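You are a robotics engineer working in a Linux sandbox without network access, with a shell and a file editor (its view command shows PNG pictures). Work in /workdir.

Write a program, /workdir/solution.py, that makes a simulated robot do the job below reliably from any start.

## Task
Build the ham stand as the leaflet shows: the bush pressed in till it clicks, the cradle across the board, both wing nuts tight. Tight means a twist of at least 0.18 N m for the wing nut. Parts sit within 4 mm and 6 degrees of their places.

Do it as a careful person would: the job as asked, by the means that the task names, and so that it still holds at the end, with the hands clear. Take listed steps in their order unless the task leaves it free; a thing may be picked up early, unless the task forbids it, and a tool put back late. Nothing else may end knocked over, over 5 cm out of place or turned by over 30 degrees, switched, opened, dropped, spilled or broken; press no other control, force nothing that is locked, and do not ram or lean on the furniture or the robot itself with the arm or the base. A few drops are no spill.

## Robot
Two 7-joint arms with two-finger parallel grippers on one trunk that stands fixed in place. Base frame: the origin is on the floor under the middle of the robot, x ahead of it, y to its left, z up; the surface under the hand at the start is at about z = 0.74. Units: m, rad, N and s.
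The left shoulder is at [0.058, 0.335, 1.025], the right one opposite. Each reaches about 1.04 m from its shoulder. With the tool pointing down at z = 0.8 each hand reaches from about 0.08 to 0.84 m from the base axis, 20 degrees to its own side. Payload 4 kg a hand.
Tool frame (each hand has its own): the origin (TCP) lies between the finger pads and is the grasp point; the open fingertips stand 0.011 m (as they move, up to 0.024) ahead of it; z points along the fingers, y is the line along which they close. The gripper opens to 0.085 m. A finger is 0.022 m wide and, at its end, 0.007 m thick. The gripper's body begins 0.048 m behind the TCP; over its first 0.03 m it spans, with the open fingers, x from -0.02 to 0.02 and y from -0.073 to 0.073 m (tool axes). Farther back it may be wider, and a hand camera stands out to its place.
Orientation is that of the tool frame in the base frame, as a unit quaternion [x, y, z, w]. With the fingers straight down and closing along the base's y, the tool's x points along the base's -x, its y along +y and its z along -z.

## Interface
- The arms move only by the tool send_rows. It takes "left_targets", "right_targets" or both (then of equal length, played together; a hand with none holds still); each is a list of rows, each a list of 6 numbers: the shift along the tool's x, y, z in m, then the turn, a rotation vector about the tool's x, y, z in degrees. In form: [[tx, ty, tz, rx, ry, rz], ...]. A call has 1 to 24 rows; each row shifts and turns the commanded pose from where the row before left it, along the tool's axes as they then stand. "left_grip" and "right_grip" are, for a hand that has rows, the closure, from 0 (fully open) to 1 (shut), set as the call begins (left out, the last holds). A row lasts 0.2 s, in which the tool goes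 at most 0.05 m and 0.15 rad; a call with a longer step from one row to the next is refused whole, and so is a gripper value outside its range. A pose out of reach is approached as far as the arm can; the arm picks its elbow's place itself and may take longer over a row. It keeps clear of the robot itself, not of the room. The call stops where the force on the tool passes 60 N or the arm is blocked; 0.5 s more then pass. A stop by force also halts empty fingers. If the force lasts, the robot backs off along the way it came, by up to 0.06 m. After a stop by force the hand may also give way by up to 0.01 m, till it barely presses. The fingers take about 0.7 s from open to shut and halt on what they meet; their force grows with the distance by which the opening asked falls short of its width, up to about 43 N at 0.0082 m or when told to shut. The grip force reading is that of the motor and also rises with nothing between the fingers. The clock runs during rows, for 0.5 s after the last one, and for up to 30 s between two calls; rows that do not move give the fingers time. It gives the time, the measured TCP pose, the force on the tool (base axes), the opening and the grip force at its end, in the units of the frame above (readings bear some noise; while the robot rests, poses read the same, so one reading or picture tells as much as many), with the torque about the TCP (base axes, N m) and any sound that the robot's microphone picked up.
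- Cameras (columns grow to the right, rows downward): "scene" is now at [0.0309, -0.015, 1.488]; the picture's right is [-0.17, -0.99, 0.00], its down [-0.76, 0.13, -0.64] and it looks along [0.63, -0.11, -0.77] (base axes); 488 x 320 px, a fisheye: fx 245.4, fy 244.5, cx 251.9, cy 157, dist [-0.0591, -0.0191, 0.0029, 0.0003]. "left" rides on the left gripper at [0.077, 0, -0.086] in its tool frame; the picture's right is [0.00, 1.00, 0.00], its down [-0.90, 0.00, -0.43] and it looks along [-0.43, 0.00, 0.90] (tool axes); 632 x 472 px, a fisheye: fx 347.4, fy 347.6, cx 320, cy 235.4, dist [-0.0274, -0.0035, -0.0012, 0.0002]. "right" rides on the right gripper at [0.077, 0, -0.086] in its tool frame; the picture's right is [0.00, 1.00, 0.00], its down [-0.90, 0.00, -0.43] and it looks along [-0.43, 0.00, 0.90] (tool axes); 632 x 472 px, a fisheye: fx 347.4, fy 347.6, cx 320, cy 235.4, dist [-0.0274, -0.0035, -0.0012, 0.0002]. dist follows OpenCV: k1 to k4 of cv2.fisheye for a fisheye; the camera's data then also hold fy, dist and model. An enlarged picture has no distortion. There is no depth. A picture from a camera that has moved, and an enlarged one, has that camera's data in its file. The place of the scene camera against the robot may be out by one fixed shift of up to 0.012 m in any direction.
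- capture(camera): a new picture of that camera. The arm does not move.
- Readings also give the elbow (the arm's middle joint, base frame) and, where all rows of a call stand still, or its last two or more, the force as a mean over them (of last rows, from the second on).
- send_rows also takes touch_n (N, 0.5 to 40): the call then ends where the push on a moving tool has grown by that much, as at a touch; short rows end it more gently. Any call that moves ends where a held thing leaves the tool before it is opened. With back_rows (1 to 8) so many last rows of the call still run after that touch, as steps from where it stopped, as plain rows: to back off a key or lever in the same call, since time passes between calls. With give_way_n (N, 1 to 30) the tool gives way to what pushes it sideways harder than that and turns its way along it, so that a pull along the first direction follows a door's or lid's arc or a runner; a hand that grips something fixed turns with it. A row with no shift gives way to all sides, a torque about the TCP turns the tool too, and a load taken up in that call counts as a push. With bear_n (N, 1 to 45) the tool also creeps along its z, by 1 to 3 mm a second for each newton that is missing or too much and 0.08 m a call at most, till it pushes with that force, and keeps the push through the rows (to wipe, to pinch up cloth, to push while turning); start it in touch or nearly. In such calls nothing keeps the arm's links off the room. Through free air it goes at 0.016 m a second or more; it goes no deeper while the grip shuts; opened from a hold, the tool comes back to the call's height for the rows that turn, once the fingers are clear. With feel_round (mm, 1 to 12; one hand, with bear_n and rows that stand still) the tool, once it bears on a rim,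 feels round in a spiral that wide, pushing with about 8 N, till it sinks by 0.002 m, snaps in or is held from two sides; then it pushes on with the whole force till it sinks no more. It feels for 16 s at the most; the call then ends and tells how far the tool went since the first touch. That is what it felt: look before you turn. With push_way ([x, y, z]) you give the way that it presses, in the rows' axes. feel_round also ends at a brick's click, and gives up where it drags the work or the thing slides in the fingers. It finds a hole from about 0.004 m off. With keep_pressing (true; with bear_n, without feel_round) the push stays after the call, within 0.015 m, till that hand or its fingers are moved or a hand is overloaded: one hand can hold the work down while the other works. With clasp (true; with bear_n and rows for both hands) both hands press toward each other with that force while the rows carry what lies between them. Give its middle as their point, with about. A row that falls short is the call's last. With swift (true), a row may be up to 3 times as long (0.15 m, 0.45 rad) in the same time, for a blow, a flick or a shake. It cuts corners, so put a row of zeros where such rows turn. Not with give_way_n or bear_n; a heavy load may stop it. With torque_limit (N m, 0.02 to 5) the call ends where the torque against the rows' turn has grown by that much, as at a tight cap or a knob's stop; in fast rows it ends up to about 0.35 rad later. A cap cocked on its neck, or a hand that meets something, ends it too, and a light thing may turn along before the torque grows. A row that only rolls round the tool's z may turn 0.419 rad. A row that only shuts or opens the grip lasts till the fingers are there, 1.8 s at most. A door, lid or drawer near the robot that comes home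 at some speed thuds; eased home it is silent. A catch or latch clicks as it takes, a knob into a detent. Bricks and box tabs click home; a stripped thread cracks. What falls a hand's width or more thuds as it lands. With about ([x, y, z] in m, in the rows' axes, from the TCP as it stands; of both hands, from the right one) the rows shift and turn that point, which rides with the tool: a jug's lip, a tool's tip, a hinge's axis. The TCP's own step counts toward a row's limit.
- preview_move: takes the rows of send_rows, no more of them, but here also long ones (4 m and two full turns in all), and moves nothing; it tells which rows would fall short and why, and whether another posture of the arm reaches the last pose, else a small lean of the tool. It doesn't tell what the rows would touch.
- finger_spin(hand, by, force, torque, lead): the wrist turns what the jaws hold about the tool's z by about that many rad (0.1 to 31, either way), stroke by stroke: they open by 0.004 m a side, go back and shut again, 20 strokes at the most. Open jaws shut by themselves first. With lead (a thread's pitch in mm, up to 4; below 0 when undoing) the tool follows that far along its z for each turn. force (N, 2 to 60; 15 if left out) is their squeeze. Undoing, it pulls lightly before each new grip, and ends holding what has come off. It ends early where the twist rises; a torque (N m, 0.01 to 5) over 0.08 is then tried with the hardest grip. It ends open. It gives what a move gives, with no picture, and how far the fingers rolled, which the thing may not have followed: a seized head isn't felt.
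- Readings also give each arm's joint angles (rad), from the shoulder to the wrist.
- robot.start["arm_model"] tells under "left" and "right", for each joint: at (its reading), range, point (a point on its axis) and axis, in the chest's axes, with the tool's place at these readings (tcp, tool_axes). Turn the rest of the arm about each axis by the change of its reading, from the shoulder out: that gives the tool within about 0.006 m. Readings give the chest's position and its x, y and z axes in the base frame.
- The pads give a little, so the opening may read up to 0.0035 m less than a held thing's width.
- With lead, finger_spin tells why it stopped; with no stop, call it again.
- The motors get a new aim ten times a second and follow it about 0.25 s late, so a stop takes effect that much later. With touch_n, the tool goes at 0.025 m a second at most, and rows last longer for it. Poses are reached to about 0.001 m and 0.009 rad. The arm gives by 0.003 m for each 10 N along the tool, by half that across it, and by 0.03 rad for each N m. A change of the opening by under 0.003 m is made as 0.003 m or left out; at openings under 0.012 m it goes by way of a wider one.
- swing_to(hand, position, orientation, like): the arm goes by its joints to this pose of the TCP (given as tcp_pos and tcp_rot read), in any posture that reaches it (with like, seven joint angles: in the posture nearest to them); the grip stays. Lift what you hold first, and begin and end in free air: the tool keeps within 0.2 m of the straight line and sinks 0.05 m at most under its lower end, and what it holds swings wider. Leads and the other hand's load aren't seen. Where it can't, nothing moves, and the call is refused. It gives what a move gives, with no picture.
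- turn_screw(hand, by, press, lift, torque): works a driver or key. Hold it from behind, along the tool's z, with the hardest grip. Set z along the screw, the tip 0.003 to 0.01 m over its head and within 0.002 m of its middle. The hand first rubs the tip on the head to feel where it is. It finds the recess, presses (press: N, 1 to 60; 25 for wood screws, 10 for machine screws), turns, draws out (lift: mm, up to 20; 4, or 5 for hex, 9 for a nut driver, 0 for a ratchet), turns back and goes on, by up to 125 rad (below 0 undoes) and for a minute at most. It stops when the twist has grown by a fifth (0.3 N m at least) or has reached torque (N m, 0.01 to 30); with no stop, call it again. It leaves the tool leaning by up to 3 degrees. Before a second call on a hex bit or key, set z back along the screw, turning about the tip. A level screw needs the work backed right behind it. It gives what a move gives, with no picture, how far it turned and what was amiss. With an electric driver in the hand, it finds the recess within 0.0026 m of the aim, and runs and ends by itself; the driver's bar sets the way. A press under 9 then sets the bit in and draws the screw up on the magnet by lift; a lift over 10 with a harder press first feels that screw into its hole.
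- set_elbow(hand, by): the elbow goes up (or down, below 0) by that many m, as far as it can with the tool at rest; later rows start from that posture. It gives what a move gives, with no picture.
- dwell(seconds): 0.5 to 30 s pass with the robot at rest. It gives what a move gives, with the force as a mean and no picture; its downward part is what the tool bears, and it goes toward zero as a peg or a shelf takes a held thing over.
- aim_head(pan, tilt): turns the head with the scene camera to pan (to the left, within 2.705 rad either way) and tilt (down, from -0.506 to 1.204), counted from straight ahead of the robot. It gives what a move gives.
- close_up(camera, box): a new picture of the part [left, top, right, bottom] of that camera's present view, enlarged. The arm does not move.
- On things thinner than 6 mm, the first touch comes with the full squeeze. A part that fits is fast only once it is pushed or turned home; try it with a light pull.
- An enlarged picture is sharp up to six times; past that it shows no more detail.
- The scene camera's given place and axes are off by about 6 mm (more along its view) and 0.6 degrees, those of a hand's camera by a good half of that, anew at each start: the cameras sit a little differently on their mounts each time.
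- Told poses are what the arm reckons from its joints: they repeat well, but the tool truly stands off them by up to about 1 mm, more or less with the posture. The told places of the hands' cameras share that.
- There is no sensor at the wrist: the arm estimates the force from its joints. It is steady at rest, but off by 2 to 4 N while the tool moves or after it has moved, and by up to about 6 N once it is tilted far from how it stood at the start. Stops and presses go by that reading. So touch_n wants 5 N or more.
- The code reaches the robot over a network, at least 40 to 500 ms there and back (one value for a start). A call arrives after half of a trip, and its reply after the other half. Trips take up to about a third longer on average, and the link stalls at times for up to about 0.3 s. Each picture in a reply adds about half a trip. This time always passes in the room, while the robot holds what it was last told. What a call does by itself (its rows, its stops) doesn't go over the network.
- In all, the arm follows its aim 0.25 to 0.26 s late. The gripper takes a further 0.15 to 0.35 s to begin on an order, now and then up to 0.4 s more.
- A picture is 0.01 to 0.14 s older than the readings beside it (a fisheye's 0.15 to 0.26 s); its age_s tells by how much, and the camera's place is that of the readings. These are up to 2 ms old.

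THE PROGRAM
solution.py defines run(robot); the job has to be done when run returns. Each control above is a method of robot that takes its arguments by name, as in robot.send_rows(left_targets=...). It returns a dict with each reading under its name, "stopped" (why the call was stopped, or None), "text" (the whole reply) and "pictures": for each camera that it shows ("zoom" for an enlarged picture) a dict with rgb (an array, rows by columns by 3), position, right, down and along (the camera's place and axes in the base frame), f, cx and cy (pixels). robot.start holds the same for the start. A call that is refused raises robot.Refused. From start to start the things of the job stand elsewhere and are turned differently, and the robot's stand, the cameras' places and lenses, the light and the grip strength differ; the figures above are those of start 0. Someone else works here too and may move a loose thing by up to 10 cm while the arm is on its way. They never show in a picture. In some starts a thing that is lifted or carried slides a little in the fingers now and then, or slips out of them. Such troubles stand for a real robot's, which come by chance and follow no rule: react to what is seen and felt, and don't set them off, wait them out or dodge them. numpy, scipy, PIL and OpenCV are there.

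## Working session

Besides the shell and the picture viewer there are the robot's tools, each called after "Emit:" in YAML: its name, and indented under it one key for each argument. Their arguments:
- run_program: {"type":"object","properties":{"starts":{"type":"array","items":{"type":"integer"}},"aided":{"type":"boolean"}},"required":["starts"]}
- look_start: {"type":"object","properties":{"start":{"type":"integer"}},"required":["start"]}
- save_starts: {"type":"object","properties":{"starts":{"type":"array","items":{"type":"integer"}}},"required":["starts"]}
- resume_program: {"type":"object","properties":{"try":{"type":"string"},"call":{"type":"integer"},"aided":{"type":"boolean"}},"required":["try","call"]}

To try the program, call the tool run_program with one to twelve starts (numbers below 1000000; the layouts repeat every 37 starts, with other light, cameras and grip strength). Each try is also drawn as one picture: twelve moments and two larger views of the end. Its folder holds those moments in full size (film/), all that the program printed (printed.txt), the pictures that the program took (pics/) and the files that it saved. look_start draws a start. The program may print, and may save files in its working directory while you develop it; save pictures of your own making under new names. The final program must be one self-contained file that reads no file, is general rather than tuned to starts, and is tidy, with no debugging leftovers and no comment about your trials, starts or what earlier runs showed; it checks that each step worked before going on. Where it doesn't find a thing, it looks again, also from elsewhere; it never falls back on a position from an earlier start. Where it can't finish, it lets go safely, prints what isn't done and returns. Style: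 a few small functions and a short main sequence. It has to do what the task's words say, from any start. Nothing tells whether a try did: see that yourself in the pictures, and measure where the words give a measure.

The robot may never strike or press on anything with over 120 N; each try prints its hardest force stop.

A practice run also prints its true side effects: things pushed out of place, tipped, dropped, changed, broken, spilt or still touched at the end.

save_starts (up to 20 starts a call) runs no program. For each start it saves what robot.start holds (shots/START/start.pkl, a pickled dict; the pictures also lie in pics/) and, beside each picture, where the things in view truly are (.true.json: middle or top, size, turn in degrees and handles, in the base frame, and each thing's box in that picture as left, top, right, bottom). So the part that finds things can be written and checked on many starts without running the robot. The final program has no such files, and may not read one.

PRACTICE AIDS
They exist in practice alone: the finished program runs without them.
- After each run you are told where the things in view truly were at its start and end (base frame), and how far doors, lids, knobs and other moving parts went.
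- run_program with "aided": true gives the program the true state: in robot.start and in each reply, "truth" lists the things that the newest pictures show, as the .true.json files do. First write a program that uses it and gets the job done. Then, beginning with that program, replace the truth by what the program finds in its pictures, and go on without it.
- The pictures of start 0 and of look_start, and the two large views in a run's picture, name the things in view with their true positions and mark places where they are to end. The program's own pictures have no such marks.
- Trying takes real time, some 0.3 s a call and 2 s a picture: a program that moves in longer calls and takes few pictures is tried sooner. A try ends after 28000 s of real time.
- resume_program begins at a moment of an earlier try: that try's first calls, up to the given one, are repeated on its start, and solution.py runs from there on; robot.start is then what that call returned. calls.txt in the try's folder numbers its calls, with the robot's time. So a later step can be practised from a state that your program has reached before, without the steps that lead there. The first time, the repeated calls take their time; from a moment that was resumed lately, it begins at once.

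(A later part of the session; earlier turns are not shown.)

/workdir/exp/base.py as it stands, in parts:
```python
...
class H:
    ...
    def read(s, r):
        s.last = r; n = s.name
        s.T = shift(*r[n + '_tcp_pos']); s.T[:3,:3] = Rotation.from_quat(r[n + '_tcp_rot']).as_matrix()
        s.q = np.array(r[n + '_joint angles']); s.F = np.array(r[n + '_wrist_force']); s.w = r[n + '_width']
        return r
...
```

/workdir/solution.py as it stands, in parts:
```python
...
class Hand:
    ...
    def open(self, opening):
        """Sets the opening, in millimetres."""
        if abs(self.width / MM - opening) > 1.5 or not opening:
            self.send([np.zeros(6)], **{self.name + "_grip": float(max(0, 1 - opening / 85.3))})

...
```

```bash
cd /workdir && cat src/f_plan.py src/g_bench.py && cat /tmp/w.py /tmp/w2.py; cat tools/s.sh tools/res.sh tools/seg.sh
```

```text
# ---------------------------------------------------------------- choosing grips

STANDOFF, LIFT = 50 * MM, 35 * MM


def clearance(relief, tools, width):
    """What it costs in nearness to other things to open, come in and close at these tool poses (inf: a collision)."""
    points = np.vstack([fingers(opening).points for opening in (width, opening_for(width))])
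    points = points[(points[:, 2] > 0) | (np.arange(len(points)) % 3 == 0)]
    cost = np.full(len(tools), np.inf)
    free = np.flatnonzero(relief.room(tools, np.vstack([points, BODY_SKIN])[::11], 1) > -MM)
    for hull, margin, least in ((BODY_SKIN, 9, 7 * MM), (points, 1, -MM)):
        for stage in (tools, backed(tools, STANDOFF), raised(tools, LIFT)):
            free = free[relief.room(stage[free], hull, margin) > least]
    cost[free] = np.clip(1 - relief.room(tools[free], points, 3) / (3.5 * MM), 0, 1.2) * 1.5
    return cost


def tool_costs(hand, tools, widths, relief, rise=LIFT, lean=50):
    """How awkward it is for a hand to take or leave something at each of some tool poses (inf: impossible)."""
    tilt = np.degrees(np.arccos(np.clip(-tools[..., 2, 2], -1, 1)))
    cost = (tilt / lean) ** 2
    wrist = spot(backed(tools, hand.arm.lengths[2]))
    cost[(tilt > 95) | (norm(wrist - hand.arm.shoulder, axis=-1) > 0.75) | (wrist[..., 0] < 0.24)] = np.inf
    for width in np.unique(widths):
        some = np.isfinite(cost) & (widths == width)
        cost[some] += clearance(relief, tools[some], width)
    some = np.isfinite(cost)
    stages = (tools[some], raised(tools[some], rise), backed(tools[some], STANDOFF))
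    cost[some] += np.max([hand.arm.postures(stage)[1] for stage in stages], 0).min(1)
    return cost


def grip_costs(hands, kind, poses, *more):
    """For each hand and grip, how awkward it is with the part at the best of some poses, and that pose."""
    grips, widths, dislike = kind.grips
    costs = np.array([tool_costs(hand, poses[:, None] @ grips, widths, *more) for hand in hands])
    return costs.min(1) + dislike, poses[costs.argmin(1)]


Move = namedtuple("Move", "hand thing grip source goal seats")


def plan(bench, thing, seats=True):
    """The next move of a part on the cheapest way to its seat, directly or by stops on the table; or else to any stop."""
    kind, hands, relief = thing.kind, bench.hands, bench.relief(thing, *bench.hands)
    taking, sources = grip_costs(hands, kind, thing.pose @ kind.twins, relief)
    for hand, tool in thing.shunned:
        tools = sources[hands.index(hand)] @ kind.grips[0]
        taking[hands.index(hand)] += 4 * np.exp(-norm(tools[:, :3, 1:3] - tool[:3, 1:3], axis=(1, 2)) / 0.4)
    ends = [grip_costs(hands, kind, bench.board.pose @ thing.seat @ kind.seatings, relief, kind.rise, kind.lean)]
    if not seats or (taking + ends[0][0]).min() > 9:
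        ends += [grip_costs(hands, kind, stop @ kind.twins, relief) for stop in stops_for(kind, bench.board, relief)]
    putting = np.array([costs for costs, _ in ends])
    left = np.r_[0, np.full(len(ends) - 1, np.inf)]
    for _ in range(3):
        onward = (putting + left[:, None, None]).min(0)
        left[1:] = (putting[1:] + onward).min((1, 2)) + 5
    total = taking + putting + (left if seats else np.r_[np.inf, np.zeros(len(ends) - 1)])[:, None, None]
    end, h, grip = np.unravel_index(total.argmin(), total.shape)
    trace("plan", kind.name, hands[h].name, kind.grips[1][grip], grip, end == 0, total.min(), angle((sources[h, grip] @ kind.grips[0][grip])[:3, 2], -UP), angle((ends[end][1][h, grip] @ kind.grips[0][grip])[:3, 2], -UP))
    if np.isinf(total.min()):
        return None
    return Move(hands[h], thing, grip, sources[h, grip], ends[end][1][h, grip], end == 0)


def next_move(bench, thing):
    """The next move of a part or, where no hand gets at it, one that takes a loose neighbour out of the way."""
    points = thinned(carry(thing.pose, thing.kind.solid.points), 60)[:, None, :2]
    gaps = {part: norm(points - carry(part.pose, part.kind.solid.points)[:, :2], axis=2).min()
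            for part in bench.parts if part.pose is not None and not part.seated and part is not thing}
    for part in [thing] + sorted((part for part in gaps if gaps[part] < 50 * MM), key=gaps.get):
        move = plan(bench, part, seats=part is thing)
        if move:
            return move
    return None


def stops_for(kind, board, relief):
    """Free places in front of the board to put a part down in, in every way that it can lie."""
    sides = np.clip([0.03, -0.04, 0.1], board.pose[1, 3] - 0.13, board.pose[1, 3] + 0.13)
    stops = [shift(board.pose[0, 3] - 0.15, y, TABLE) @ lay for y in sides for lay in np.vstack(kind.lays(30))]
    room = relief.room(np.array(stops), kind.solid.points[::4], 15)
    return [stop for stop, free in zip(stops, room > -0.5 * MM) if free]


def pushing_tools(points, line):
    """Tool poses of many leans in which the shut fingertips, just over the ground, touch some points from behind."""
    tools = np.array([turn("z", bearing) @ turn("x", tilt) @ DOWN @ turn("z", roll) @ shift(z=-fingertip(0))
                      for tilt, bearing, roll in product((8, 25, 42, 55, 68), range(0, 360, 30), range(0, 360, 30))])
    tips, middle = carry(tools, fingers(0).points), points.mean(0)
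    lift = points[:, 2].min() + 2 * MM - tips[..., 2].min(1, keepdims=True)
    front = np.where(tips[..., 2] + lift < points[:, 2].max(), tips @ line, -1).max(1, keepdims=True)
    tools[:, :3, 3] += middle * [1, 1, 0] + lift * UP + (((points - middle) @ line).min() - front) * line
    return np.vstack([shift(*aside * MM * np.cross(line, UP)) @ tools for aside in (0, -8, 8)])


def plan_push(bench, thing):
    """The push that brings a part to where it is easiest to grip: the hand, its first and last pose, and the way."""
    relief, full, points = bench.relief(thing, *bench.hands), bench.relief(*bench.hands), thing.points
    ground, choices = points[:, 2].min(), [(np.inf,)]
    for bearing, length in product(range(0, 360, 30), (10 * MM, 22 * MM, 45 * MM, 80 * MM)):
        line = turn("z", bearing)[:3, 0]
        rooms = relief.room(np.array([shift(*along * line) for along in np.linspace(0, length, 9)]), points, 1)
        if rooms.min() < min(rooms[0], 0) - 5 * MM:
            continue
        way, fall, tools = length * line, max(rooms[-1], 0), pushing_tools(points, line)
        moved = shift(*way - fall * UP) @ thing.pose
        there = min(grip_costs(bench.hands, thing.kind, moved @ thing.kind.twins, relief)[0].min(), 20)
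        there += 40 * sum(np.maximum(relief.height(points + way, margin) - ground, 0).mean() for margin in (20, 50))
        there += 30 * norm(spot(moved) - [0.5, 0, ground]) + 30 * length + 100 * fall + bench.dice.uniform(0, 3)
        stages = [shift(*along * line) @ tools for along in (-6 * MM, length / 2, length)]
        for hand in bench.hands:
            cost = np.mean([tool_costs(hand, stage, 0, around) for stage, around in zip(stages, (full, relief, relief))], 0)
            choices.append((there + cost.min() / 2, hand, stages[0][cost.argmin()], stages[-1][cost.argmin()], way))
    return min(choices, key=lambda choice: choice[0])[1:]


# ---------------------------------------------------------------- the bench

def parts_in_order():
    """The parts in the leaflet's order, each with its seat on the board and the places on other parts that bear it."""
    def place(x, y, z, yaw=0):
        return shift(x * MM, y * MM, z * MM) @ turn("z", yaw)

    bush = Thing(BUSH, place(0, -125, -14))
    uprights = [Thing(UPRIGHT, place(42, 135, -16, 180)), Thing(UPRIGHT, place(-42, 135, -16))]
    grooves = [(upright, np.array([5, 0, 156]) * MM) for upright in uprights]
    studs = [(upright, np.array([-3, 0, 232]) * MM) for upright in uprights]
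    return [Thing(DISH, place(0, 10, -5.1)), bush, Thing(CRADLE, place(0, -125, -7), [(bush, 23 * MM * UP)]), *uprights,
            Thing(BRACE, place(0, 135, 80), grooves), Thing(SADDLE, place(0, 135, 140), studs),
            *(Thing(SLEEVE, place(x, 135, 166), [stud]) for x, stud in zip((45, -45), studs)),
            Thing(BAR, place(0, 135, 196), studs),
            *(Thing(NUT, place(x, 135, 209.8), [stud]) for x, stud in zip((45, -45), studs))]


class Bench:
    """The robot's hands and all that it knows to be on the table."""

    def __init__(self, robot):
        self.robot, self.hands = robot, [Hand(robot, "left"), Hand(robot, "right")]
        self.board, self.trays, self.parts = Thing(BOARD), [Thing(TRAY), Thing(TRAY)], parts_in_order()
        self.leaflet, self.holder = Thing(LEAFLET), Thing(HOLDER)
        self.battens = {kind: Thing(BATTENS[kind]) for kind in BATTENS}
        self.things = [self.board, *self.trays, self.leaflet, self.holder, *self.parts, *self.battens.values()]
        self.stocked, self.doubts, self.mishaps, self.dice = False, [], 0, np.random.default_rng(0)

    @property
    def undone(self):
        return [part for part in self.parts if not part.done]

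    def relief(self, *left_out):
        """The relief of all things and hands but some; a hand's load is left out with it."""
        left_out += tuple(hand.load for hand in self.hands if hand in left_out)
        return Relief([thing for thing in self.things + self.hands if thing not in left_out])

    def doubt(self, *things):
        self.doubts += [thing for thing in things if thing not in self.doubts]

    def other(self, hand):
        return self.hands[hand is self.hands[0]]

    def shift_board(self, pose):
        for part in self.parts:
            if part.seated:
                part.pose = pose @ inv(self.board.pose) @ part.pose
        self.board.pose = pose

    def make_way(self, hand):
        """Takes the other hand aside."""
        other = self.other(hand)
        if norm(spot(other.pose) - spot(other.home)) > 0.02:
            other.park(self.relief(other))
exec(open('tools/geo.py').read())
import re,os,scipy.linalg as sl
out=[]
runs=[d for d in sorted(glob.glob('runs/0[34]*')) if os.path.exists(d+'/log.txt') and int(d[5:8])>=38 and not '042' in d]
runs=runs[int(sys.argv[1])::2]
for d in runs:
    L=open(d+'/log.txt').read().split('\n'); ms=[]; good=[]
    for i,l in enumerate(L):
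        m=re.search(r'(v\d+) measure (.*) match (\S+)',l)
        if m: ms.append([m.group(1),m.group(2),float(m.group(3)),i])
        if ' gripped ' in l and not any('missed' in x for x in L[i:i+4]):
            j=len(ms)-1; grp=[j]
            while j>0 and L[ms[j-1][3]].split(']')[0]==L[ms[j][3]].split(']')[0]: j-=1; grp.append(j)
            good.append(max(grp,key=lambda k:ms[k][2]))
    P={}
    def get(k):
        if k not in P: P[k]=pickle.load(open('%s/%s.pkl'%(d,ms[k][0]),'rb'))['T']
        return P[k]
    for k,(v,name,match,i) in enumerate(ms):
        if match<0.55: continue
        kind=KINDS[name]; T=get(k); mid=carry(T,kind.solid.middle)
        if name=='cradle' and int(d[5:8])<40: continue
        dist=min([norm(mid-carry(get(g),kind.solid.middle)) for g in good if ms[g][1]==name]+[1])
        dd,vs=reload_views('%s/%s.pkl'%(d,v)); es=[Edges(x,kind.solid,T) for x in vs]
        rec=[(e.found(T),e.across,e.framed,e.points) for e in es]
        out.append(dict(run=d[5:],v=v,name=name,match=match,dist=dist/MM,n=len(vs),rec=rec,grip=k in good,mid=mid))
pickle.dump(out,open('/tmp/w%s.pkl'%sys.argv[1],'wb'))
import pickle,numpy as np,scipy.linalg as sl
R=pickle.load(open('/tmp/w0.pkl','rb'))+pickle.load(open('/tmp/w1.pkl','rb'))
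def weak(rec):
    w=[];n=[]
    for f,a,fr,p in rec:
        if len(f)<3: continue
        A=a.T@a+1.0*np.eye(2); B=(a*f[:,None]).T@a
        w.append(sl.eigh(B,A,eigvals_only=True)[0]); n.append(len(f))
    return np.average(w,weights=n) if w else 0
for r in R: r['weak']=weak(r['rec'])
for name in sorted({r['name'] for r in R}):
    for n in (1,2):
        t=np.array([[r['match'],r['weak']] for r in R if r['name']==name and r['dist']<9 and r['n']==n]).reshape(-1,2)
        f=sorted([(round(r['weak'],2),r['match']) for r in R if r['name']==name and r['dist']>25 and r['n']==n and r['match']>.65],reverse=True)
        print(name,n,'true',len(t),'lowest weak',np.round(np.sort(t[:,1])[:7],2),'med',np.round(np.median(t,0),2) if len(t) else '', '| false',len(f),[(float(a),b) for a,b in f[:7]])
pickle.dump(R,open('/tmp/wR.pkl','wb'))
#!/bin/bash
python3 /workdir/tools/sm.py "$@" | grep -v '^    \[' | sed 's/![0-9]* STOP send_rows stopped in row . (left hand): the held thing left the tool; the commanded pose is now the measu!/~/g; s/; the commanded pose is now the measu[a-z ]*//g'
#!/bin/bash
# res.sh RUN CALL [harness]: build solution.py resuming from a state (no args: from the start)
cd /workdir
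if [ -n "$1" ] && [ "$1" != "-" ]; then d=$(ls -d /workdir/runs/$1* | tail -1); echo "RESUME='$d/state_$2.pkl'" > exp/_resume.py; else echo "RESUME=None" > exp/_resume.py; fi
tools/b.sh ${3:-exp/r1.py} exp/_resume.py
#!/bin/bash
# seg.sh RUN FROM TO [width]
d=$(ls -d /workdir/runs/$1* | tail -1)
awk -v a=$2 -v b=$3 '{ if (match($0,/^\[[0-9]+/)) c=substr($0,2,RLENGTH-1)+0; if (c>=a && c<=b) print }' $d/log.txt | sed 's/\(\.[0-9][0-9]\)[0-9]*/\1/g; s/  */ /g; s/stopped in row.*asked.*/touch/; s/np.float32//g; s/np.float64//g; s/\[ /[/g; s/ \]/]/g' | grep -v "poise\|swing \|vantage\| arc " | cut -c1-${4:-140}
```

```bash
cd /workdir && cat src/b_parts.py; ls; ls tries 2>/dev/null | tail -20
```

```text
# ---------------------------------------------------------------- the gripper's shape

def fingertip(width):
    """How far the fingertips stand ahead of the TCP at an opening."""
    return -0.033 + np.sqrt(0.057 ** 2 - (width / 2 - 0.006) ** 2)


@lru_cache(None)
def fingers(opening):
    """The fingers' outer bounds, in the tool frame, at an opening in millimetres."""
    tip, inner = fingertip(opening * MM) / MM, opening / 2
    pads = [box(22, thick, low, high, (0, side * (inner + thick / 2)))
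            for thick, low, high in ((7, tip - 10, tip), (15, tip - 38, tip - 10)) for side in (1, -1)]
    link = [(inner, tip - 38), (inner + 22, tip - 38), (inner + 36, -60), (0.3 * inner + 4, -60)]
    return Solid(pads + [Prism(outline, -19, 19, "x") for outline in mirrored(link)], 4)


def pad_sides(opening):
    """The narrow sides of the two pads that face the hand's camera."""
    tip, inner = fingertip(opening * MM) / MM, opening / 2 + 1.64 - 0.0057 * opening
    return Solid([box(0.4, 4.94, tip - 38.7, tip - 5.25, (10.8, side * (inner + 2.47))) for side in (1, -1)], 1)


PALM = Solid([box(40, 146, -78, -56)], 30)
BODY = Solid([box(40, 146, -78, -48), rod(76, -140, -78), rod(94, -360, -140), box(55, 30, -120, -80, (67.5, 0)),
              box(50, 100, -175, -145, (55, 0))], 12)
BODY_SKIN = BODY.points[~BODY.normals.any(1) | (np.arange(len(BODY.points)) % 5 == 0)]


# ---------------------------------------------------------------- the parts

FIRM = [(0, 8), (0, 14)]
FINE = [(side, bite) for side in (-6, 0, 6) for bite in (2.5, 4.5, 7, 11)]
STANDING, UPSIDE_DOWN = np.eye(4), turn("x", 180)
ON_SIDE, ON_BACK, ON_FRONT = turn("x", 90), turn("y", -90), turn("y", 90)
Pinch = namedtuple("Pinch", "point line width dislike least_bite", defaults=[0])


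class Kind:
    """A sort of thing: its shape, the turns that leave it the same, the ways it can lie and be pinched.

    A pinch is a point, the line along which the jaws close, the width there and how little it is liked.
    A hold is where that point comes on the pads: how far to the side and how far behind the tips (the bite).
    The depth is how far the part slides to reach its seat, and the lean how far the hand may well tilt for that.
    """

    def __init__(self, name, tint, prisms, spacing, fold=2, flips=False, rests=(STANDING,), pinches=(), holds=FINE,
                 depth=0, rise=20, lean=30, rounded=False, threaded=False):
        self.name, self.tint, self.solid, self.lean = name, tint, Solid(prisms, spacing, rounded), lean
        self.holds, self.depth, self.rise, self.fold, self.flips = holds, depth * MM, (depth + rise) * MM, fold, flips
        self.pinches = [Pinch(*pinch) for pinch in pinches]
        flip = shift(*self.solid.middle) @ UPSIDE_DOWN @ shift(*-self.solid.middle)
        self.twins = np.array([turn("z", 360 * k / fold) @ side for k in range(fold)
                               for side in [STANDING, flip][:1 + flips]])
        self.rests = [self.laid(rest) for rest in rests]
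        self.seatings = np.array([turn("z", yaw) for yaw in range(0, 360, 30)]) if threaded else self.twins

    def laid(self, rest):
        """The pose in which the part lies that way round with its middle over the origin."""
        x, y, _ = carry(rest, self.solid.middle)
        return shift(-x, -y, -carry(rest, self.solid.points)[:, 2].min()) @ rest

    def lays(self, step):
        """For each rest, every way to lie in it over the origin, turned in steps of so many degrees."""
        spans = [360 / self.fold if abs(rest[2, 2]) > 0.9 else 180 if self.flips else 360 for rest in self.rests]
        return [np.array([turn("z", yaw) @ rest for yaw in np.arange(0, span, step)])
                for rest, span in zip(self.rests, spans)]

    def levelled(self, T):
        """The poses nearest to T in which the part lies in each of its rests, its middle kept; the nearest first."""
        poses = [levelled(T @ shift(*self.solid.middle), rest @ twin) @ shift(*-self.solid.middle)
                 for rest, twin in product(self.rests, self.twins)]
        return sorted(poses, key=lambda pose: swivel(pose, T))

    def lookalikes(self, T):
        """The pose and those, rocked, turned over or end for end, in which the part could lie there as well."""
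        poses = [T]
        for flip in (STANDING, turn("x", 180), turn("y", 180), turn("z", 180)):
            turned = T @ shift(*self.solid.middle) @ flip @ shift(*-self.solid.middle)
            for other in self.levelled(turned):
                if swivel(other, turned) < 40 and all(self.skew(other, pose) > 12 for pose in poses):
                    poses.append(other)
        return poses

    def top(self, T):
        """Some points on the faces that lie uppermost in a pose."""
        points = carry(T, thinned(self.solid.skin[:-len(self.solid.points)], 300))
        return thinned(points[~self.solid.holds(carry(inv(T), points + 2 * MM * UP))
                              & (points[:, 2] > points[:, 2].min() + MM)], 24)

    def skew(self, A, B):
        """The angle between two poses of the part, as far as it shows."""
        return angle(A[:3, 2], B[:3, 2]) if self.fold > 2 and not self.flips else min(swivel(A @ S, B) for S in self.twins)

    @cached_property
    def grips(self):
        """The ways to hold the part: tool poses in its frame, the widths held and how little each is liked."""
        found, points = [], self.solid.strewn(4 * MM)
        for point, line, width, dislike, least in self.pinches:
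            line = np.array(line) / norm(line)
            square = Rotation.align_vectors([line], [[0, 1, 0]])[0].as_rotvec()
            for roll, flip, (side, bite) in product(range(0, 360, 15), (0, 180), self.holds):
                G = shift(*np.array(point) * MM) @ twist(np.r_[0, 0, 0, square]) @ turn("y", roll) @ turn("z", flip)
                G = G @ shift(side * MM, 0, bite * MM - fingertip(width * MM))
                if bite >= least and pinchable(carry(inv(G), points), width):
                    found.append((G, width, dislike + abs(side) / 12 + 3 / bite))
        return [np.array(column) for column in zip(*found)]


def opening_for(width):
    return min(width + 9, 85)


def pinchable(points, width):
    """Whether both pads meet some points, given in the tool frame, at a width at which nothing else does."""
    aside, behind = 11 - np.abs(points[:, 0]) / MM, (fingertip(width * MM) - points[:, 2]) / MM
    held = points[(aside > 0) & (behind > 4) & (aside + behind > 7), 1] / MM
    return min(held.max(initial=0), -held.min(initial=0)) > width / 2 - 1.2 and not any(
        shape.holds(points).any() for shape in (fingers(width + 1), fingers(opening_for(width)), BODY))


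X, Y, Z = np.eye(3)
WOOD, CLAY, BRASS = (0, 0.45, -0.45, 0.1), (0.3, 1, -0.6, 0.1), (-0.05, 0.5, -3, -0.5)
STEEL, PAPER, GREEN = (-0.08, 0.08, -0.12, 0.15), (-0.1, 0.2, -0.3, 0.15), (-0.7, -0.05, -0.5, 0.1)
WING = [(6, 1.8), (14.8, 5.3), (18.8, 11.8), (17.9, 19.6), (12.2, 19.5), (6, 10)]
CRADLE_ARM = [(0, 39.3), (51.9, 74.5), (53.6, 72), (0, 35.6)]

BOARD = Kind("board", WOOD,
             [box(150, 380, -27, 0), box(60, 90, -5, 0.01, (0, 10), cut=True), rod(17.4, -19, 0.01, (0, -125), cut=True),
              *(box(17.3, 37.3, -17.3, 0.01, (x, 135), cut=True) for x in (-42, 42))], 3, fold=1)
TRAY = Kind("tray", GREEN,
            [box(329.5, 224.5, 0, 12, corner=16), box(323, 218, 12.01, 4.2, corner=13, cut=True, taper=0.98)], 6)
LEAFLET = Kind("leaflet", PAPER, [Prism([(-96, 0), (-92, 0), (42, 265), (38, 265)], -210, 210, "y")], 8, fold=1)
HOLDER = Kind("holder", WOOD, [rod(26, 0, 18), rod(11.6, 2, 18.01, cut=True)], 2, fold=12)
DISH = Kind("dish", CLAY,
            [box(55.6, 85.4, 0.3, 19.6, corner=7.7), box(49.9, 79.6, 5, 19.61, corner=6, cut=True)], 2,
            rounded=True, depth=5,
            pinches=[((0, 0, 16), X, 56, 0), ((0, 20, 16), X, 56, 1), ((0, 41.3, 16), Y, 3, 3)])
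BUSH = Kind("bush", BRASS,
            [rod(16, 0, 14), rod(30, 14, 23), *bore(10.6, 12.85, 0, 23)], 2,
            fold=12, rests=(STANDING, UPSIDE_DOWN, ON_SIDE), depth=14,
            pinches=[((0, 0, 19.5), X, 30, 0), ((0, 0, 5), X, 16, 1)])
CRADLE = Kind("cradle", STEEL,
              [rod(10, 0, 16), rod(22, 16, 38), *(Prism(arm, -10.9, 10.9, "y") for arm in mirrored(CRADLE_ARM))], 2,
              rests=(STANDING, ON_SIDE, turn("y", 56)), depth=16,
              pinches=[((0, 0, 34.5), Y, 22, 0), ((0, 0, 25), X, 22, 1), ((38, 0, 63.2), (-35, 0, 52), 3, 3)])
UPRIGHT = Kind("upright", WOOD,
               [box(16, 36, 0, 16), box(16, 56, 16, 156), rod(6, 156, 230.8, (-3, 0)),
                rod(6, 230.8, 232, (-3, 0), taper=0.6), box(6.02, 13.5, 96, 156.01, (5, 0), cut=True)], 3,
               fold=1, rests=(STANDING, ON_BACK, ON_FRONT), holds=FIRM, depth=16, lean=60,
               pinches=[((x, 0, z), Y, 56, abs(z - 90) / 40) for x in (0, 4, -4) for z in (70, 100, 130)]
               + [((0, y, z), X, 16, abs(z - 90) / 40) for y in (-12, 12) for z in (80, 110, 140)])
BRACE = Kind("brace", WOOD,
             [box(78.8, 11.5, 0.25, 57.75)], 2,
             rounded=True, flips=True, rests=(STANDING, ON_SIDE), depth=60, rise=88, lean=22,
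             pinches=[((0, 0, 50), Y, 12, 0), ((0, 0, 40), X, 79, 1), ((0, 0, 29), Z, 58, 1)])
SADDLE = Kind("saddle", WOOD,
              [box(120, 50, 0, 26), Prism([(-27.52, 26.01), (0, 10), (27.52, 26.01)], -25.01, 25.01, "y", cut=True),
               *(rod(7.4, -0.01, 26.01, (x, 0), cut=True) for x in (-45, 45))], 2,
              depth=76, pinches=[((0, 0, 9), Y, 50, 0), ((20, 0, 17), Y, 50, 1)])
SLEEVE = Kind("sleeve", STEEL,
              [rod(15, 0, 30), *bore(6.9, 8.6, 0, 30)], 1.5,
              fold=12, flips=True, rests=(STANDING, ON_SIDE), depth=50,
              pinches=[((0, 0, 22), X, 15, 0), ((0, 0, 15), X, 15, 0.5), ((4.5, 0, 15), Z, 30, 2)])
BAR = Kind("bar", STEEL,
           [box(120, 22, 0, 8), *(rod(7.8, -0.01, 8.01, (x, 0), cut=True) for x in (-45, 45))], 2,
           flips=True, depth=20, pinches=[((x, 0, 4), Y, 22, x / 8) for x in (0, 28, 52)])
NUT = Kind("wing nut", BRASS,
           [rod(15, 0, 11), *(Prism(wing, -1.9, 1.9, "y") for wing in mirrored(WING)), *bore(6.6, 8.4, 0, 11)], 1,
           threaded=True, rests=[STANDING] + [ON_SIDE @ turn("z", roll) for roll in (17, 0, -17)],
           holds=list(product((-7, 0, 7), (2.5, 5, 8.2))), depth=6.2, rise=26, lean=60,
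           pinches=[((0, 0, 8), Y, 15, 0), ((0, 0, 9), Z, 19, 2), ((0, 4.5, 5.5), Z, 11, 2)]
           + [((0, 0, 12), (1, y, 0), 37, 1, 5) for y in (0.3, 0, -0.3)])
BATTENS = {BRACE: Kind("battens", WOOD, [box(72, 6, 0, 8, (0, y)) for y in (-17, 17)], 3),
           BAR: Kind("battens", WOOD, [box(6, 30, 0, 8, (x, 0)) for x in (-24, 24)], 3)}
__pycache__
exp
final_037.py
final_042.py
pics
runs
shots
solution.py
src
src_bak32
src_bak34
src_bak39
src_v1
src_v2
start0
tools
view
```

```bash
cd /workdir && ls runs | tail -12; d=runs/042_start21; ls $d | head; cat $d/printed.txt | head -40; wc -l $d/calls.txt; grep -n "" $d/calls.txt | tail -90 | cut -c1-260
```

```text
039_start15
040_start16
040_start17
040_start18
041_start19
041_start44
041_start49
042_start20
042_start21
042_start22
043_start20
043_start21
calls.txt
film
film.png
pics
printed.txt
solution.py
Setback: the fingers missed the brace.
Setback: the fingers missed the brace.
Setback: the left arm was held up.
Setback: the left arm was held up.
Setback: the left arm was held up.
Setback: the left arm was held up.
Setback: the left arm was held up.
Setback: the left arm was held up.
Setback: the left arm was held up.
Setback: the left arm was held up.
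Setback: the left arm was held up.
Setback: the left arm was held up.
Setback: the left arm was held up.
Setback: the left arm was held up.
Setback: the left arm was held up.
Not done: brace, saddle, sleeve, sleeve, bar, wing nut, wing nut.
554 runs/042_start21/calls.txt
465:465 886.0 s send_rows
466:466 887.1 s dwell
467:467 887.2 s close_up
468:468 890.6 s dwell
469:469 890.7 s close_up
470:470 893.8 s send_rows
471:471 894.9 s dwell
472:472 895.0 s close_up
473:473 898.4 s dwell
474:474 898.5 s close_up
475:475 900.6 s send_rows
476:476 901.7 s dwell
477:477 901.8 s close_up
478:478 907.1 s swing_to
479:479 908.2 s dwell
480:480 908.3 s close_up
481:481 911.7 s dwell
482:482 911.8 s close_up
483:483 914.1 s dwell
484:484 914.2 s close_up
485:485 916.5 s dwell
486:486 916.6 s close_up
487:487 920.5 s send_rows
488:488 921.6 s dwell
489:489 921.7 s close_up
490:490 926.7 s dwell
491:491 926.8 s close_up
492:492 928.6 s send_rows
493:493 929.7 s dwell
494:494 929.8 s close_up
495:495 936.9 s send_rows
496:496 944.1 s swing_to
497:497 946.3 s send_rows
498:498 947.4 s send_rows
499:499 948.5 s dwell
500:500 948.6 s close_up
501:501 949.9 s send_rows
502:502 950.9 s dwell
503:503 951.0 s close_up
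504:504 972.8 s send_rows
505:505 983.1 s swing_to
506:506 985.3 s send_rows
507:507 986.4 s send_rows
508:508 987.5 s dwell
509:509 987.6 s close_up
510:510 988.8 s send_rows
511:511 989.9 s dwell
512:512 990.0 s close_up
513:513 1006.8 s send_rows
514:514 1013.0 s send_rows
515:515 1015.2 s send_rows
516:516 1019.3 s swing_to
517:517 1020.4 s send_rows
518:518 1021.5 s dwell
519:519 1021.6 s close_up
520:520 1022.9 s send_rows
521:521 1024.0 s dwell
522:522 1024.1 s close_up
523:523 1025.6 s send_rows
524:524 1028.6 s send_rows
525:525 1030.7 s send_rows
526:526 1031.9 s send_rows
527:527 1033.5 s send_rows
528:528 1038.9 s send_rows
529:529 1040.9 s send_rows
530:530 1041.9 s send_rows
531:531 1042.7 s send_rows
532:532 1043.8 s send_rows
533:533 1044.6 s send_rows
534:534 1045.7 s send_rows
535:535 1046.5 s send_rows
536:536 1047.6 s send_rows
537:537 1048.4 s send_rows
538:538 1049.5 s send_rows
539:539 1050.3 s send_rows
540:540 1051.4 s send_rows
541:541 1052.2 s send_rows
542:542 1053.3 s send_rows
543:543 1054.2 s send_rows
544:544 1055.2 s send_rows
545:545 1056.0 s send_rows
546:546 1057.1 s send_rows
547:547 1057.9 s send_rows
548:548 1059.0 s send_rows
549:549 1059.9 s send_rows
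550:550 1061.0 s send_rows
551:551 1061.8 s send_rows
552:552 1062.9 s send_rows
553:553 1063.7 s send_rows
554:554 1064.8 s send_rows
```

```bash
cd /workdir && cat exp/r1.py; cat tools/b.sh; cat tools/final.py; cat tools/mock.py | head -80
```

```text
RESUME = None
_advance = advance
def advance(bench, part):
    save_state(bench, part.kind.name); return _advance(bench, part)
def run(robot):
    global print
    robot = Proxy(robot); print = lambda *a, **k: _print(*a, **k) if k else None
    try:
        if RESUME: bench = load_state(robot, RESUME); bench.stocked = True
        else:
            bench = Bench(robot); bench.first = robot.start
        if 'hook' in globals(): hook(bench)
        build(bench)
        log('DONE', [p.kind.name for p in bench.undone])
    except Exception:
        log(traceback.format_exc())
_print = print
#!/bin/bash
# b.sh extra...: sources + dev harness + extra
cd /workdir; cat src/[a-y]_*.py exp/dev.py "$@" > solution.py; python3 -m py_compile solution.py
"""Builds the final solution.py: the sources without their trace lines."""
import glob, ast, re, py_compile
text = ''.join(open(f).read() for f in sorted(glob.glob('/workdir/src/[a-z]_*.py')))
lines = [l for l in text.split('\n') if not l.lstrip().startswith('trace(')]
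text = '\n'.join(lines)
assert 'trace' not in text and 'six(' not in text
open('/workdir/solution.py', 'w').write(text); py_compile.compile('/workdir/solution.py', doraise=True)
tree = ast.parse(text)
used = {n.id for n in ast.walk(tree) if isinstance(n, ast.Name) and isinstance(n.ctx, ast.Load)} | {n.attr for n in ast.walk(tree) if isinstance(n, ast.Attribute) and isinstance(n.ctx, ast.Load)}
for n in ast.walk(tree):
    if isinstance(n, (ast.FunctionDef, ast.ClassDef)) and n.name not in used and n.name not in ('run', '__init__'): print('unused def', n.name)
    if isinstance(n, ast.Attribute) and isinstance(n.ctx, ast.Store) and n.attr not in used: print('unused attr', n.attr)
    if isinstance(n, ast.FunctionDef):
        loads = {m.id for m in ast.walk(n) if isinstance(m, ast.Name) and isinstance(m.ctx, ast.Load)}
        for v in {m.id for m in ast.walk(n) if isinstance(m, ast.Name) and isinstance(m.ctx, ast.Store)} | {a.arg for a in n.args.args}:
            if v not in loads and v not in ('_', 'self'): print('unused', v, 'in', n.name)
for n in tree.body:
    if isinstance(n, ast.Assign):
        for m in ast.walk(n):
            if isinstance(m, ast.Name) and isinstance(m.ctx, ast.Store) and m.id not in used: print('unused const', m.id)
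print(len(lines), 'lines; too long:', [i + 1 for i, l in enumerate(lines) if len(l) > 130])
"""dev: runs the planning side on a perfect kinematic robot. mock.py [-v] starts..."""
exec(open('/workdir/tools/geo.py').read()); exec(open('/workdir/tools/truth.py').read())
import traceback
VERB = '-v' in sys.argv; CLOCK = [0.0]; NOTES = []
def trace(tag, *a):
    if tag in ('plan', 'noway', 'TROUBLE', 'SHORT', 'WEAK') or VERB and tag in ('vantage', 'route'):
        NOTES.append(tag + ' ' + ' '.join(('%.1f' % x if isinstance(x, float) else str(x)) for x in a))
class R: Refused = KeyError
def six(T): return 0
def _place(self, pose, angles=None):
    if angles is None:
        q, c = self.arm.postures(pose[None]); d = np.abs(q[0] - self.angles).sum(1); angles = q[0, d.argmin()]
        if norm(spot(self.arm.tool_pose(angles[None])[0]) - spot(pose)) > 0.02 or np.any(angles < self.arm.limits[:, 0]) or np.any(angles > self.arm.limits[:, 1]):
            trace('SHORT', self.name, np.round(angles, 2))
    self.force = 0; self.pose, self.angles, self.reply = pose, angles, dict(stopped=None, text='')
    if self.load: self.load.pose = self.pose @ self.in_hand
def _send(self, rows, **o):
    for r in rows: _place(self, self.pose @ twist(r))
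    CLOCK[0] += 0.8 + 0.2 * len(rows)
    if 'bear_n' in o: self.heard += 'snap'
    self.force = 0
def _swing(self, st):
    CLOCK[0] += 1.6 + 3 * np.abs(st.angles - self.angles).max(); _place(self, st.pose, st.angles); return True
WIDTH = [0]
def _open(self, opening):
    self.width = (opening or WIDTH[0]) * MM; WIDTH[0] = 0 if not opening else WIDTH[0]; CLOCK[0] += 1
class V:
    def __init__(s, pose, blockers): s.pose, s.blockers = pose, list(blockers)
def _view(self, points, blockers=(), widest=330):
    CLOCK[0] += 1.2; return V(self.pose @ self.mount, [(self.fingers, self.pose), (PALM, self.pose), *blockers])
Hand.send, Hand.swing, Hand.open, Hand.view, Hand.settle = _send, _swing, _open, _view, lambda self: None
def fit(views, solid, guess, tie, tries=0):
    n = []
    for v in views:
        p, _ = solid.seen_from(carry(inv(guess), spot(v.pose))); p = carry(guess, p)
        others = [(s, T) for s, T in v.blockers if s is not solid or norm(spot(T) - spot(guess)) > solid.size / 4]
        n.append((~hidden(p, spot(v.pose), others)).sum() / len(p))
    name = [k for k in KINDS if KINDS[k].solid is solid][0]
    if min(n) < 0.09 and tries < 6: trace('WEAK', name, np.round(n, 2))
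    return Fit(guess, 0.9, 50)
def measure(views, kind, guess, relief):
    if len(views) < 2: trace('WEAK', kind.name, 'one view')
    return fit(views, kind.solid, guess, None)
_pick = pick
def pick(bench, move):
    WIDTH[0] = move.thing.kind.grips[1][move.grip]; return _pick(bench, move)
def identify(views, kind, guess, relief): return measure(views, kind, guess, relief)
def screw_down(bench, nut):
    hand, midway = upright_over(bench, carry(nut.pose, FORK_DEPTH * UP), FORK)
    bench.make_way(hand); hand.open(FORK)
    hand.reach(backed(midway, LIFT), bench.relief(hand), [midway @ turn("z", roll) for roll in np.linspace(-STROKE, STROKE, 11)])
    if angle(midway[:3, 2], -UP) > 13: trace('WEAK', 'fork', hand.name, angle(midway[:3, 2], -UP))
    nut.fast = True
FLOOR = [0]
_peck, _set_down = peck, set_down
def peck(hand, seat, tries): FLOOR[0] = seat[2, 3]; return _peck(hand, seat, tries)
def set_down(bench, hand, pose): FLOOR[0] = pose[2, 3]; return _set_down(bench, hand, pose)
def lower(hand, level, force, pace=0):
    hand.glide(raised(hand.pose, max(level, FLOOR[0]) - hand.load.pose[2, 3])); return hand.load.pose[2, 3] - level
def find_parts(*a): raise RuntimeError('lost')
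if 'screw_on' not in globals():
    def screw_on(*a): pass
def setup(s):
    st, ts = load(s); r = R(); r.start = st; bench = Bench(r)
    for k, p in truth_things(ts):
        [t for t in bench.things if t.kind is k and t.pose is None][0].pose = p
    x, y = spot(bench.board.pose)[:2]
    bench.leaflet.pose = shift(x + 0.28, y, TABLE)
    return bench
def play(s, change=None):
    bench = setup(s); CLOCK[0] = 0; t0 = time.time(); print('start', s, spot(bench.board.pose), flush=True)
    if change: change(bench)
    for hand in bench.hands: hand.park(bench.relief(hand))
    for thing in bench.parts:
        NOTES.clear(); t1, c1 = time.time(), CLOCK[0]
        try:
            if thing.pose is None: raise RuntimeError('not in truth')
            for _ in range(6):
                if not thing.done: advance(bench, thing)
            bad = not thing.done
```

```bash
cd /workdir && python3 - <<'E'
import glob
text = ''.join(open(f).read() for f in sorted(glob.glob('/workdir/src/[a-y]_*.py')))
text += '''
def trace(*a): pass
def six(T): return 0
def run(robot):
    np.set_printoptions(precision=3, suppress=True, linewidth=200)
    s = robot.start
    print(list(s.keys()))
    print(s["text"])
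    if "arm_model" in s:
        print(s["arm_model"]["left"])
'''
open('solution.py','w').write(text)
E
```

```text
(no output)
```

Emit:
resume_program:
  try: "042_start21"
  call: 528
  aided: true

```text
start 21: the program ran to its end; ended at 1034 s after 0 calls; force stops 0; side effects: ham sleeve1 is still touched; picture: runs/044_start21/film.png
truly, at the start (base frame, m): ham stand board middle [0.675, 0.17, 0.753], turned -90.0 degrees; upright middle [0.613, 0.556, 0.752], turned -91.0 degrees; spacer sleeve middle [0.547, 0.408, 0.759], turned -91.0 degrees; upright middle [0.613, 0.47, 0.752], turned -91.0 degrees; spacer sleeve middle [0.677, 0.407, 0.759], turned -91.0 degrees; brace panel middle [0.59, -0.115, 0.758], turned 108.0 degrees; hoof saddle middle [0.71, -0.099, 0.757], turned -90.0 degrees; clamp bar middle [0.71, -0.167, 0.756], turned -90.0 degrees; hip cradle middle [0.71, -0.233, 0.783], turned -90.0 degrees; drip dish middle [0.59, -0.223, 0.754], turned 0.0 degrees; wing nut middle [0.51, -0.122, 0.751], turned -65.0 degrees; wing nut middle [0.483, -0.193, 0.751], turned -121.0 degrees; swivel bush middle [0.499, -0.263, 0.755], turned 44.0 degrees; green spares tray middle [0.625, -0.165, 0.751], turned -90.0 degrees
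truly, at the end (base frame, m): ham stand board middle [0.675, 0.17, 0.753], turned -90.0 degrees; upright middle [0.717, 0.304, 0.867], turned -90.0 degrees; spacer sleeve middle [0.547, 0.408, 0.759], turned -91.0 degrees; upright middle [0.633, 0.304, 0.867], turned 90.0 degrees; brace panel middle [0.59, -0.115, 0.758], turned -111.0 degrees; hoof saddle middle [0.71, -0.099, 0.757], turned -90.0 degrees; clamp bar middle [0.71, -0.167, 0.756], turned -90.0 degrees; hip cradle middle [0.675, 0.045, 0.797], turned -90.0 degrees; drip dish middle [0.675, 0.179, 0.771], turned 89.0 degrees; wing nut middle [0.511, -0.124, 0.751], turned -65.0 degrees; wing nut middle [0.482, -0.195, 0.751], turned -121.0 degrees; swivel bush middle [0.675, 0.045, 0.765], turned -176.0 degrees; green parts tray middle [0.618, 0.492, 0.746], turned -91.0 degrees
['stopped', 'text', 'clock', 'left_tcp_pos', 'left_tcp_rot', 'left_wrist_force', 'left_moment', 'left_width', 'left_finger_force', 'left_joint angles', 'left_elbow', 'right_tcp_pos', 'right_tcp_rot', 'right_wrist_force', 'right_moment', 'right_width', 'right_finger_force', 'right_joint angles', 'right_elbow', "left joints allow a turn about the tool's z of", 'chest position', 'chest axes', 'head pan, tilt', 'truth', 'pictures', 'arm_model']
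clock: 1033.6
left_tcp_pos: [0.646, 0.2855, 1.1363]
left_tcp_rot: [0.836, 0.194, 0.514, 0.006]
left_wrist_force: [3.2, 0.1, -0.7]
left_moment: [0.03, 0.08, 0.28]
left_width: 0.0148
left_finger_force: 45.8
left_joint angles: [1.424, 0.524, 1.618, 1.974, 1.843, -0.237, -2.566]
left_elbow: [0.103, 0.1179, 1.3859]
right_tcp_pos: [0.4199, -0.4298, 1.0849]
right_tcp_rot: [1.0, 0.001, 0.002, 0.0]
right_wrist_force: [-2.0, -2.2, -0.1]
right_moment: [0.33, -0.36, -0.03]
right_width: 0.0844
right_finger_force: 0.0
right_joint angles: [-0.248, 0.147, 0.033, 1.573, -0.005, 1.419, 0.283]
right_elbow: [0.119, -0.3499, 1.4409]
left joints allow a turn about the tool's z of: [6.283, -0.524]
chest position: [-0.0001, 0.0001, 1.0248]
chest axes: [[1.0, 0.0, 0.0], [0.0, 1.0, 0.0], [0.0, 0.0, 1.0]]
head pan, tilt: [0.093, 0.7]
{'at': [-0.5613, 0.32899, -1.21649, 1.53118, 0.30875, 1.49627, 2.48168], 'range': [[-3.05433, 3.05433], [-2.19911, 2.19911], [-3.05433, 3.05433], [0.03491, 2.53073], [-3.05433, 3.05433], [-2.04204, 2.04204], [-3.05433, 3.05433]], 'point': [[0.06, 0.33, -0.1284], [0.0571, 0.3345, 0.0], [0.1113, 0.3761, 0.1991], [0.1652, 0.4074, 0.4001], [0.3257, 0.275, 0.3865], [0.409, 0.21, 0.3786], [0.4089, 0.2099, 0.2111]], 'axis': [[0.0, 0.0, -1.0], [-0.5323, 0.8466, 0.0], [0.2735, 0.172, 0.9464], [0.5667, 0.7662, -0.303], [0.7874, -0.6119, -0.0746], [0.6136, 0.7896, 0.0], [-0.0001, 0.0001, -1.0]], 'slides': [False, False, False, False, False, False, False], 'tcp': [0.4089, 0.2099, 0.0691], 'tool_axes': [[-1.0, 0.0006, 0.0001], [0.0006, 1.0, 0.0001], [-0.0001, 0.0001, -1.0]]}
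```

Emit:
resume_program:
  try: "042_start21"
  call: 532
  aided: true

```text
start 21: the program ran to its end; ended at 1038 s after 0 calls; force stops 0; side effects: ham sleeve1 is still touched; picture: runs/045_start21/film.png
truly, at the start (base frame, m): ham stand board middle [0.675, 0.17, 0.753], turned -90.0 degrees; upright middle [0.613, 0.556, 0.752], turned -91.0 degrees; spacer sleeve middle [0.547, 0.408, 0.759], turned -91.0 degrees; upright middle [0.613, 0.47, 0.752], turned -91.0 degrees; spacer sleeve middle [0.677, 0.407, 0.759], turned -91.0 degrees; brace panel middle [0.59, -0.115, 0.758], turned 108.0 degrees; hoof saddle middle [0.71, -0.099, 0.757], turned -90.0 degrees; clamp bar middle [0.71, -0.167, 0.756], turned -90.0 degrees; hip cradle middle [0.71, -0.233, 0.783], turned -90.0 degrees; drip dish middle [0.59, -0.223, 0.754], turned 0.0 degrees; wing nut middle [0.51, -0.122, 0.751], turned -65.0 degrees; wing nut middle [0.483, -0.193, 0.751], turned -121.0 degrees; swivel bush middle [0.499, -0.263, 0.755], turned 44.0 degrees; green spares tray middle [0.625, -0.165, 0.751], turned -90.0 degrees
truly, at the end (base frame, m): ham stand board middle [0.675, 0.17, 0.753], turned -90.0 degrees; upright middle [0.717, 0.304, 0.867], turned -90.0 degrees; spacer sleeve middle [0.547, 0.408, 0.759], turned -91.0 degrees; upright middle [0.633, 0.304, 0.867], turned 90.0 degrees; spacer sleeve middle [0.748, 0.217, 1.131], turned 52.0 degrees; brace panel middle [0.59, -0.115, 0.758], turned -111.0 degrees; hoof saddle middle [0.71, -0.099, 0.757], turned -90.0 degrees; clamp bar middle [0.71, -0.167, 0.756], turned -90.0 degrees; hip cradle middle [0.675, 0.045, 0.797], turned -90.0 degrees; drip dish middle [0.675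, 0.179, 0.771], turned 89.0 degrees; wing nut middle [0.511, -0.124, 0.751], turned -65.0 degrees; wing nut middle [0.482, -0.195, 0.751], turned -121.0 degrees; swivel bush middle [0.675, 0.045, 0.765], turned -176.0 degrees; ham stand leaflet middle [0.993, 0.208, 0.873], turned -85.0 degrees
['stopped', 'text', 'clock', 'left_tcp_pos', 'left_tcp_rot', 'left_wrist_force', 'left_moment', 'left_width', 'left_finger_force', 'left_joint angles', 'left_elbow', 'left hand out of reach, approached as far as the arm can', 'right_tcp_pos', 'right_tcp_rot', 'right_wrist_force', 'right_moment', 'right_width', 'right_finger_force', 'right_joint angles', 'right_elbow', "left joints allow a turn about the tool's z of", 'chest position', 'chest axes', 'head pan, tilt', 'truth', 'pictures', 'arm_model']
clock: 1038.4
left_tcp_pos: [0.7301, 0.2117, 1.1377]
left_tcp_rot: [0.758, 0.294, 0.581, 0.043]
left_wrist_force: [1.8, 0.7, -2.4]
left_moment: [-0.08, -0.34, 0.05]
left_width: 0.0148
left_finger_force: 45.8
left_joint angles: [1.295, 1.059, 1.733, 1.74, 1.623, -0.435, -3.075]
left_elbow: [0.173, -0.0221, 1.2249]
left hand out of reach, approached as far as the arm can: row 1 (row 1: joint 7 at its end (1 is at the shoulder); short by 0.021 m and 0.0 rad)
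right_tcp_pos: [0.4199, -0.4299, 1.0849]
right_tcp_rot: [1.0, 0.001, 0.002, 0.0]
right_wrist_force: [-0.6, -1.7, 0.4]
right_moment: [0.33, -0.13, -0.11]
right_width: 0.0844
right_finger_force: 0.0
right_joint angles: [-0.248, 0.147, 0.033, 1.574, -0.007, 1.419, 0.283]
right_elbow: [0.118, -0.3499, 1.4409]
left joints allow a turn about the tool's z of: [6.283, 0.0]
chest position: [-0.0001, 0.0001, 1.0248]
chest axes: [[1.0, 0.0, 0.0], [0.0, 1.0, 0.0], [0.0, 0.0, 1.0]]
head pan, tilt: [0.093, 0.7]
{'at': [-0.5613, 0.32899, -1.21649, 1.53118, 0.30875, 1.49627, 2.48168], 'range': [[-3.05433, 3.05433], [-2.19911, 2.19911], [-3.05433, 3.05433], [0.03491, 2.53073], [-3.05433, 3.05433], [-2.04204, 2.04204], [-3.05433, 3.05433]], 'point': [[0.06, 0.33, -0.1284], [0.0571, 0.3345, 0.0], [0.1113, 0.3761, 0.1991], [0.1652, 0.4074, 0.4001], [0.3257, 0.275, 0.3865], [0.409, 0.21, 0.3786], [0.4089, 0.2099, 0.2111]], 'axis': [[0.0, 0.0, -1.0], [-0.5323, 0.8466, 0.0], [0.2735, 0.172, 0.9464], [0.5667, 0.7662, -0.303], [0.7874, -0.6119, -0.0746], [0.6136, 0.7896, 0.0], [-0.0001, 0.0001, -1.0]], 'slides': [False, False, False, False, False, False, False], 'tcp': [0.4089, 0.2099, 0.0691], 'tool_axes': [[-1.0, 0.0006, 0.0001], [0.0006, 1.0, 0.0001], [-0.0001, 0.0001, -1.0]]}
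```

```bash
cd /workdir; cat runs/045_start21/printed.txt | head -30; ls runs/045_start21; tail -8 runs/045_start21/calls.txt
```

```text
['stopped', 'text', 'clock', 'left_tcp_pos', 'left_tcp_rot', 'left_wrist_force', 'left_moment', 'left_width', 'left_finger_force', 'left_joint angles', 'left_elbow', 'left hand out of reach, approached as far as the arm can', 'right_tcp_pos', 'right_tcp_rot', 'right_wrist_force', 'right_moment', 'right_width', 'right_finger_force', 'right_joint angles', 'right_elbow', "left joints allow a turn about the tool's z of", 'chest position', 'chest axes', 'head pan, tilt', 'truth', 'pictures', 'arm_model']
clock: 1038.4
left_tcp_pos: [0.7301, 0.2117, 1.1377]
left_tcp_rot: [0.758, 0.294, 0.581, 0.043]
left_wrist_force: [1.8, 0.7, -2.4]
left_moment: [-0.08, -0.34, 0.05]
left_width: 0.0148
left_finger_force: 45.8
left_joint angles: [1.295, 1.059, 1.733, 1.74, 1.623, -0.435, -3.075]
left_elbow: [0.173, -0.0221, 1.2249]
left hand out of reach, approached as far as the arm can: row 1 (row 1: joint 7 at its end (1 is at the shoulder); short by 0.021 m and 0.0 rad)
right_tcp_pos: [0.4199, -0.4299, 1.0849]
right_tcp_rot: [1.0, 0.001, 0.002, 0.0]
right_wrist_force: [-0.6, -1.7, 0.4]
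right_moment: [0.33, -0.13, -0.11]
right_width: 0.0844
right_finger_force: 0.0
right_joint angles: [-0.248, 0.147, 0.033, 1.574, -0.007, 1.419, 0.283]
right_elbow: [0.118, -0.3499, 1.4409]
left joints allow a turn about the tool's z of: [6.283, 0.0]
chest position: [-0.0001, 0.0001, 1.0248]
chest axes: [[1.0, 0.0, 0.0], [0.0, 1.0, 0.0], [0.0, 0.0, 1.0]]
head pan, tilt: [0.093, 0.7]
{'at': [-0.5613, 0.32899, -1.21649, 1.53118, 0.30875, 1.49627, 2.48168], 'range': [[-3.05433, 3.05433], [-2.19911, 2.19911], [-3.05433, 3.05433], [0.03491, 2.53073], [-3.05433, 3.05433], [-2.04204, 2.04204], [-3.05433, 3.05433]], 'point': [[0.06, 0.33, -0.1284], [0.0571, 0.3345, 0.0], [0.1113, 0.3761, 0.1991], [0.1652, 0.4074, 0.4001], [0.3257, 0.275, 0.3865], [0.409, 0.21, 0.3786], [0.4089, 0.2099, 0.2111]], 'axis': [[0.0, 0.0, -1.0], [-0.5323, 0.8466, 0.0], [0.2735, 0.172, 0.9464], [0.5667, 0.7662, -0.303], [0.7874, -0.6119, -0.0746], [0.6136, 0.7896, 0.0], [-0.0001, 0.0001, -1.0]], 'slides': [False, False, False, False, False, False, False], 'tcp': [0.4089, 0.2099, 0.0691], 'tool_axes': [[-1.0, 0.0006, 0.0001], [0.0006, 1.0, 0.0001], [-0.0001, 0.0001, -1.0]]}
calls.txt
film
film.png
printed.txt
solution.py
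525 1030.7 s send_rows
526 1031.9 s send_rows
527 1033.5 s send_rows
528 1033.6 s send_rows
529 1035.5 s send_rows
530 1036.5 s send_rows
531 1037.3 s send_rows
532 1038.4 s send_rows
```

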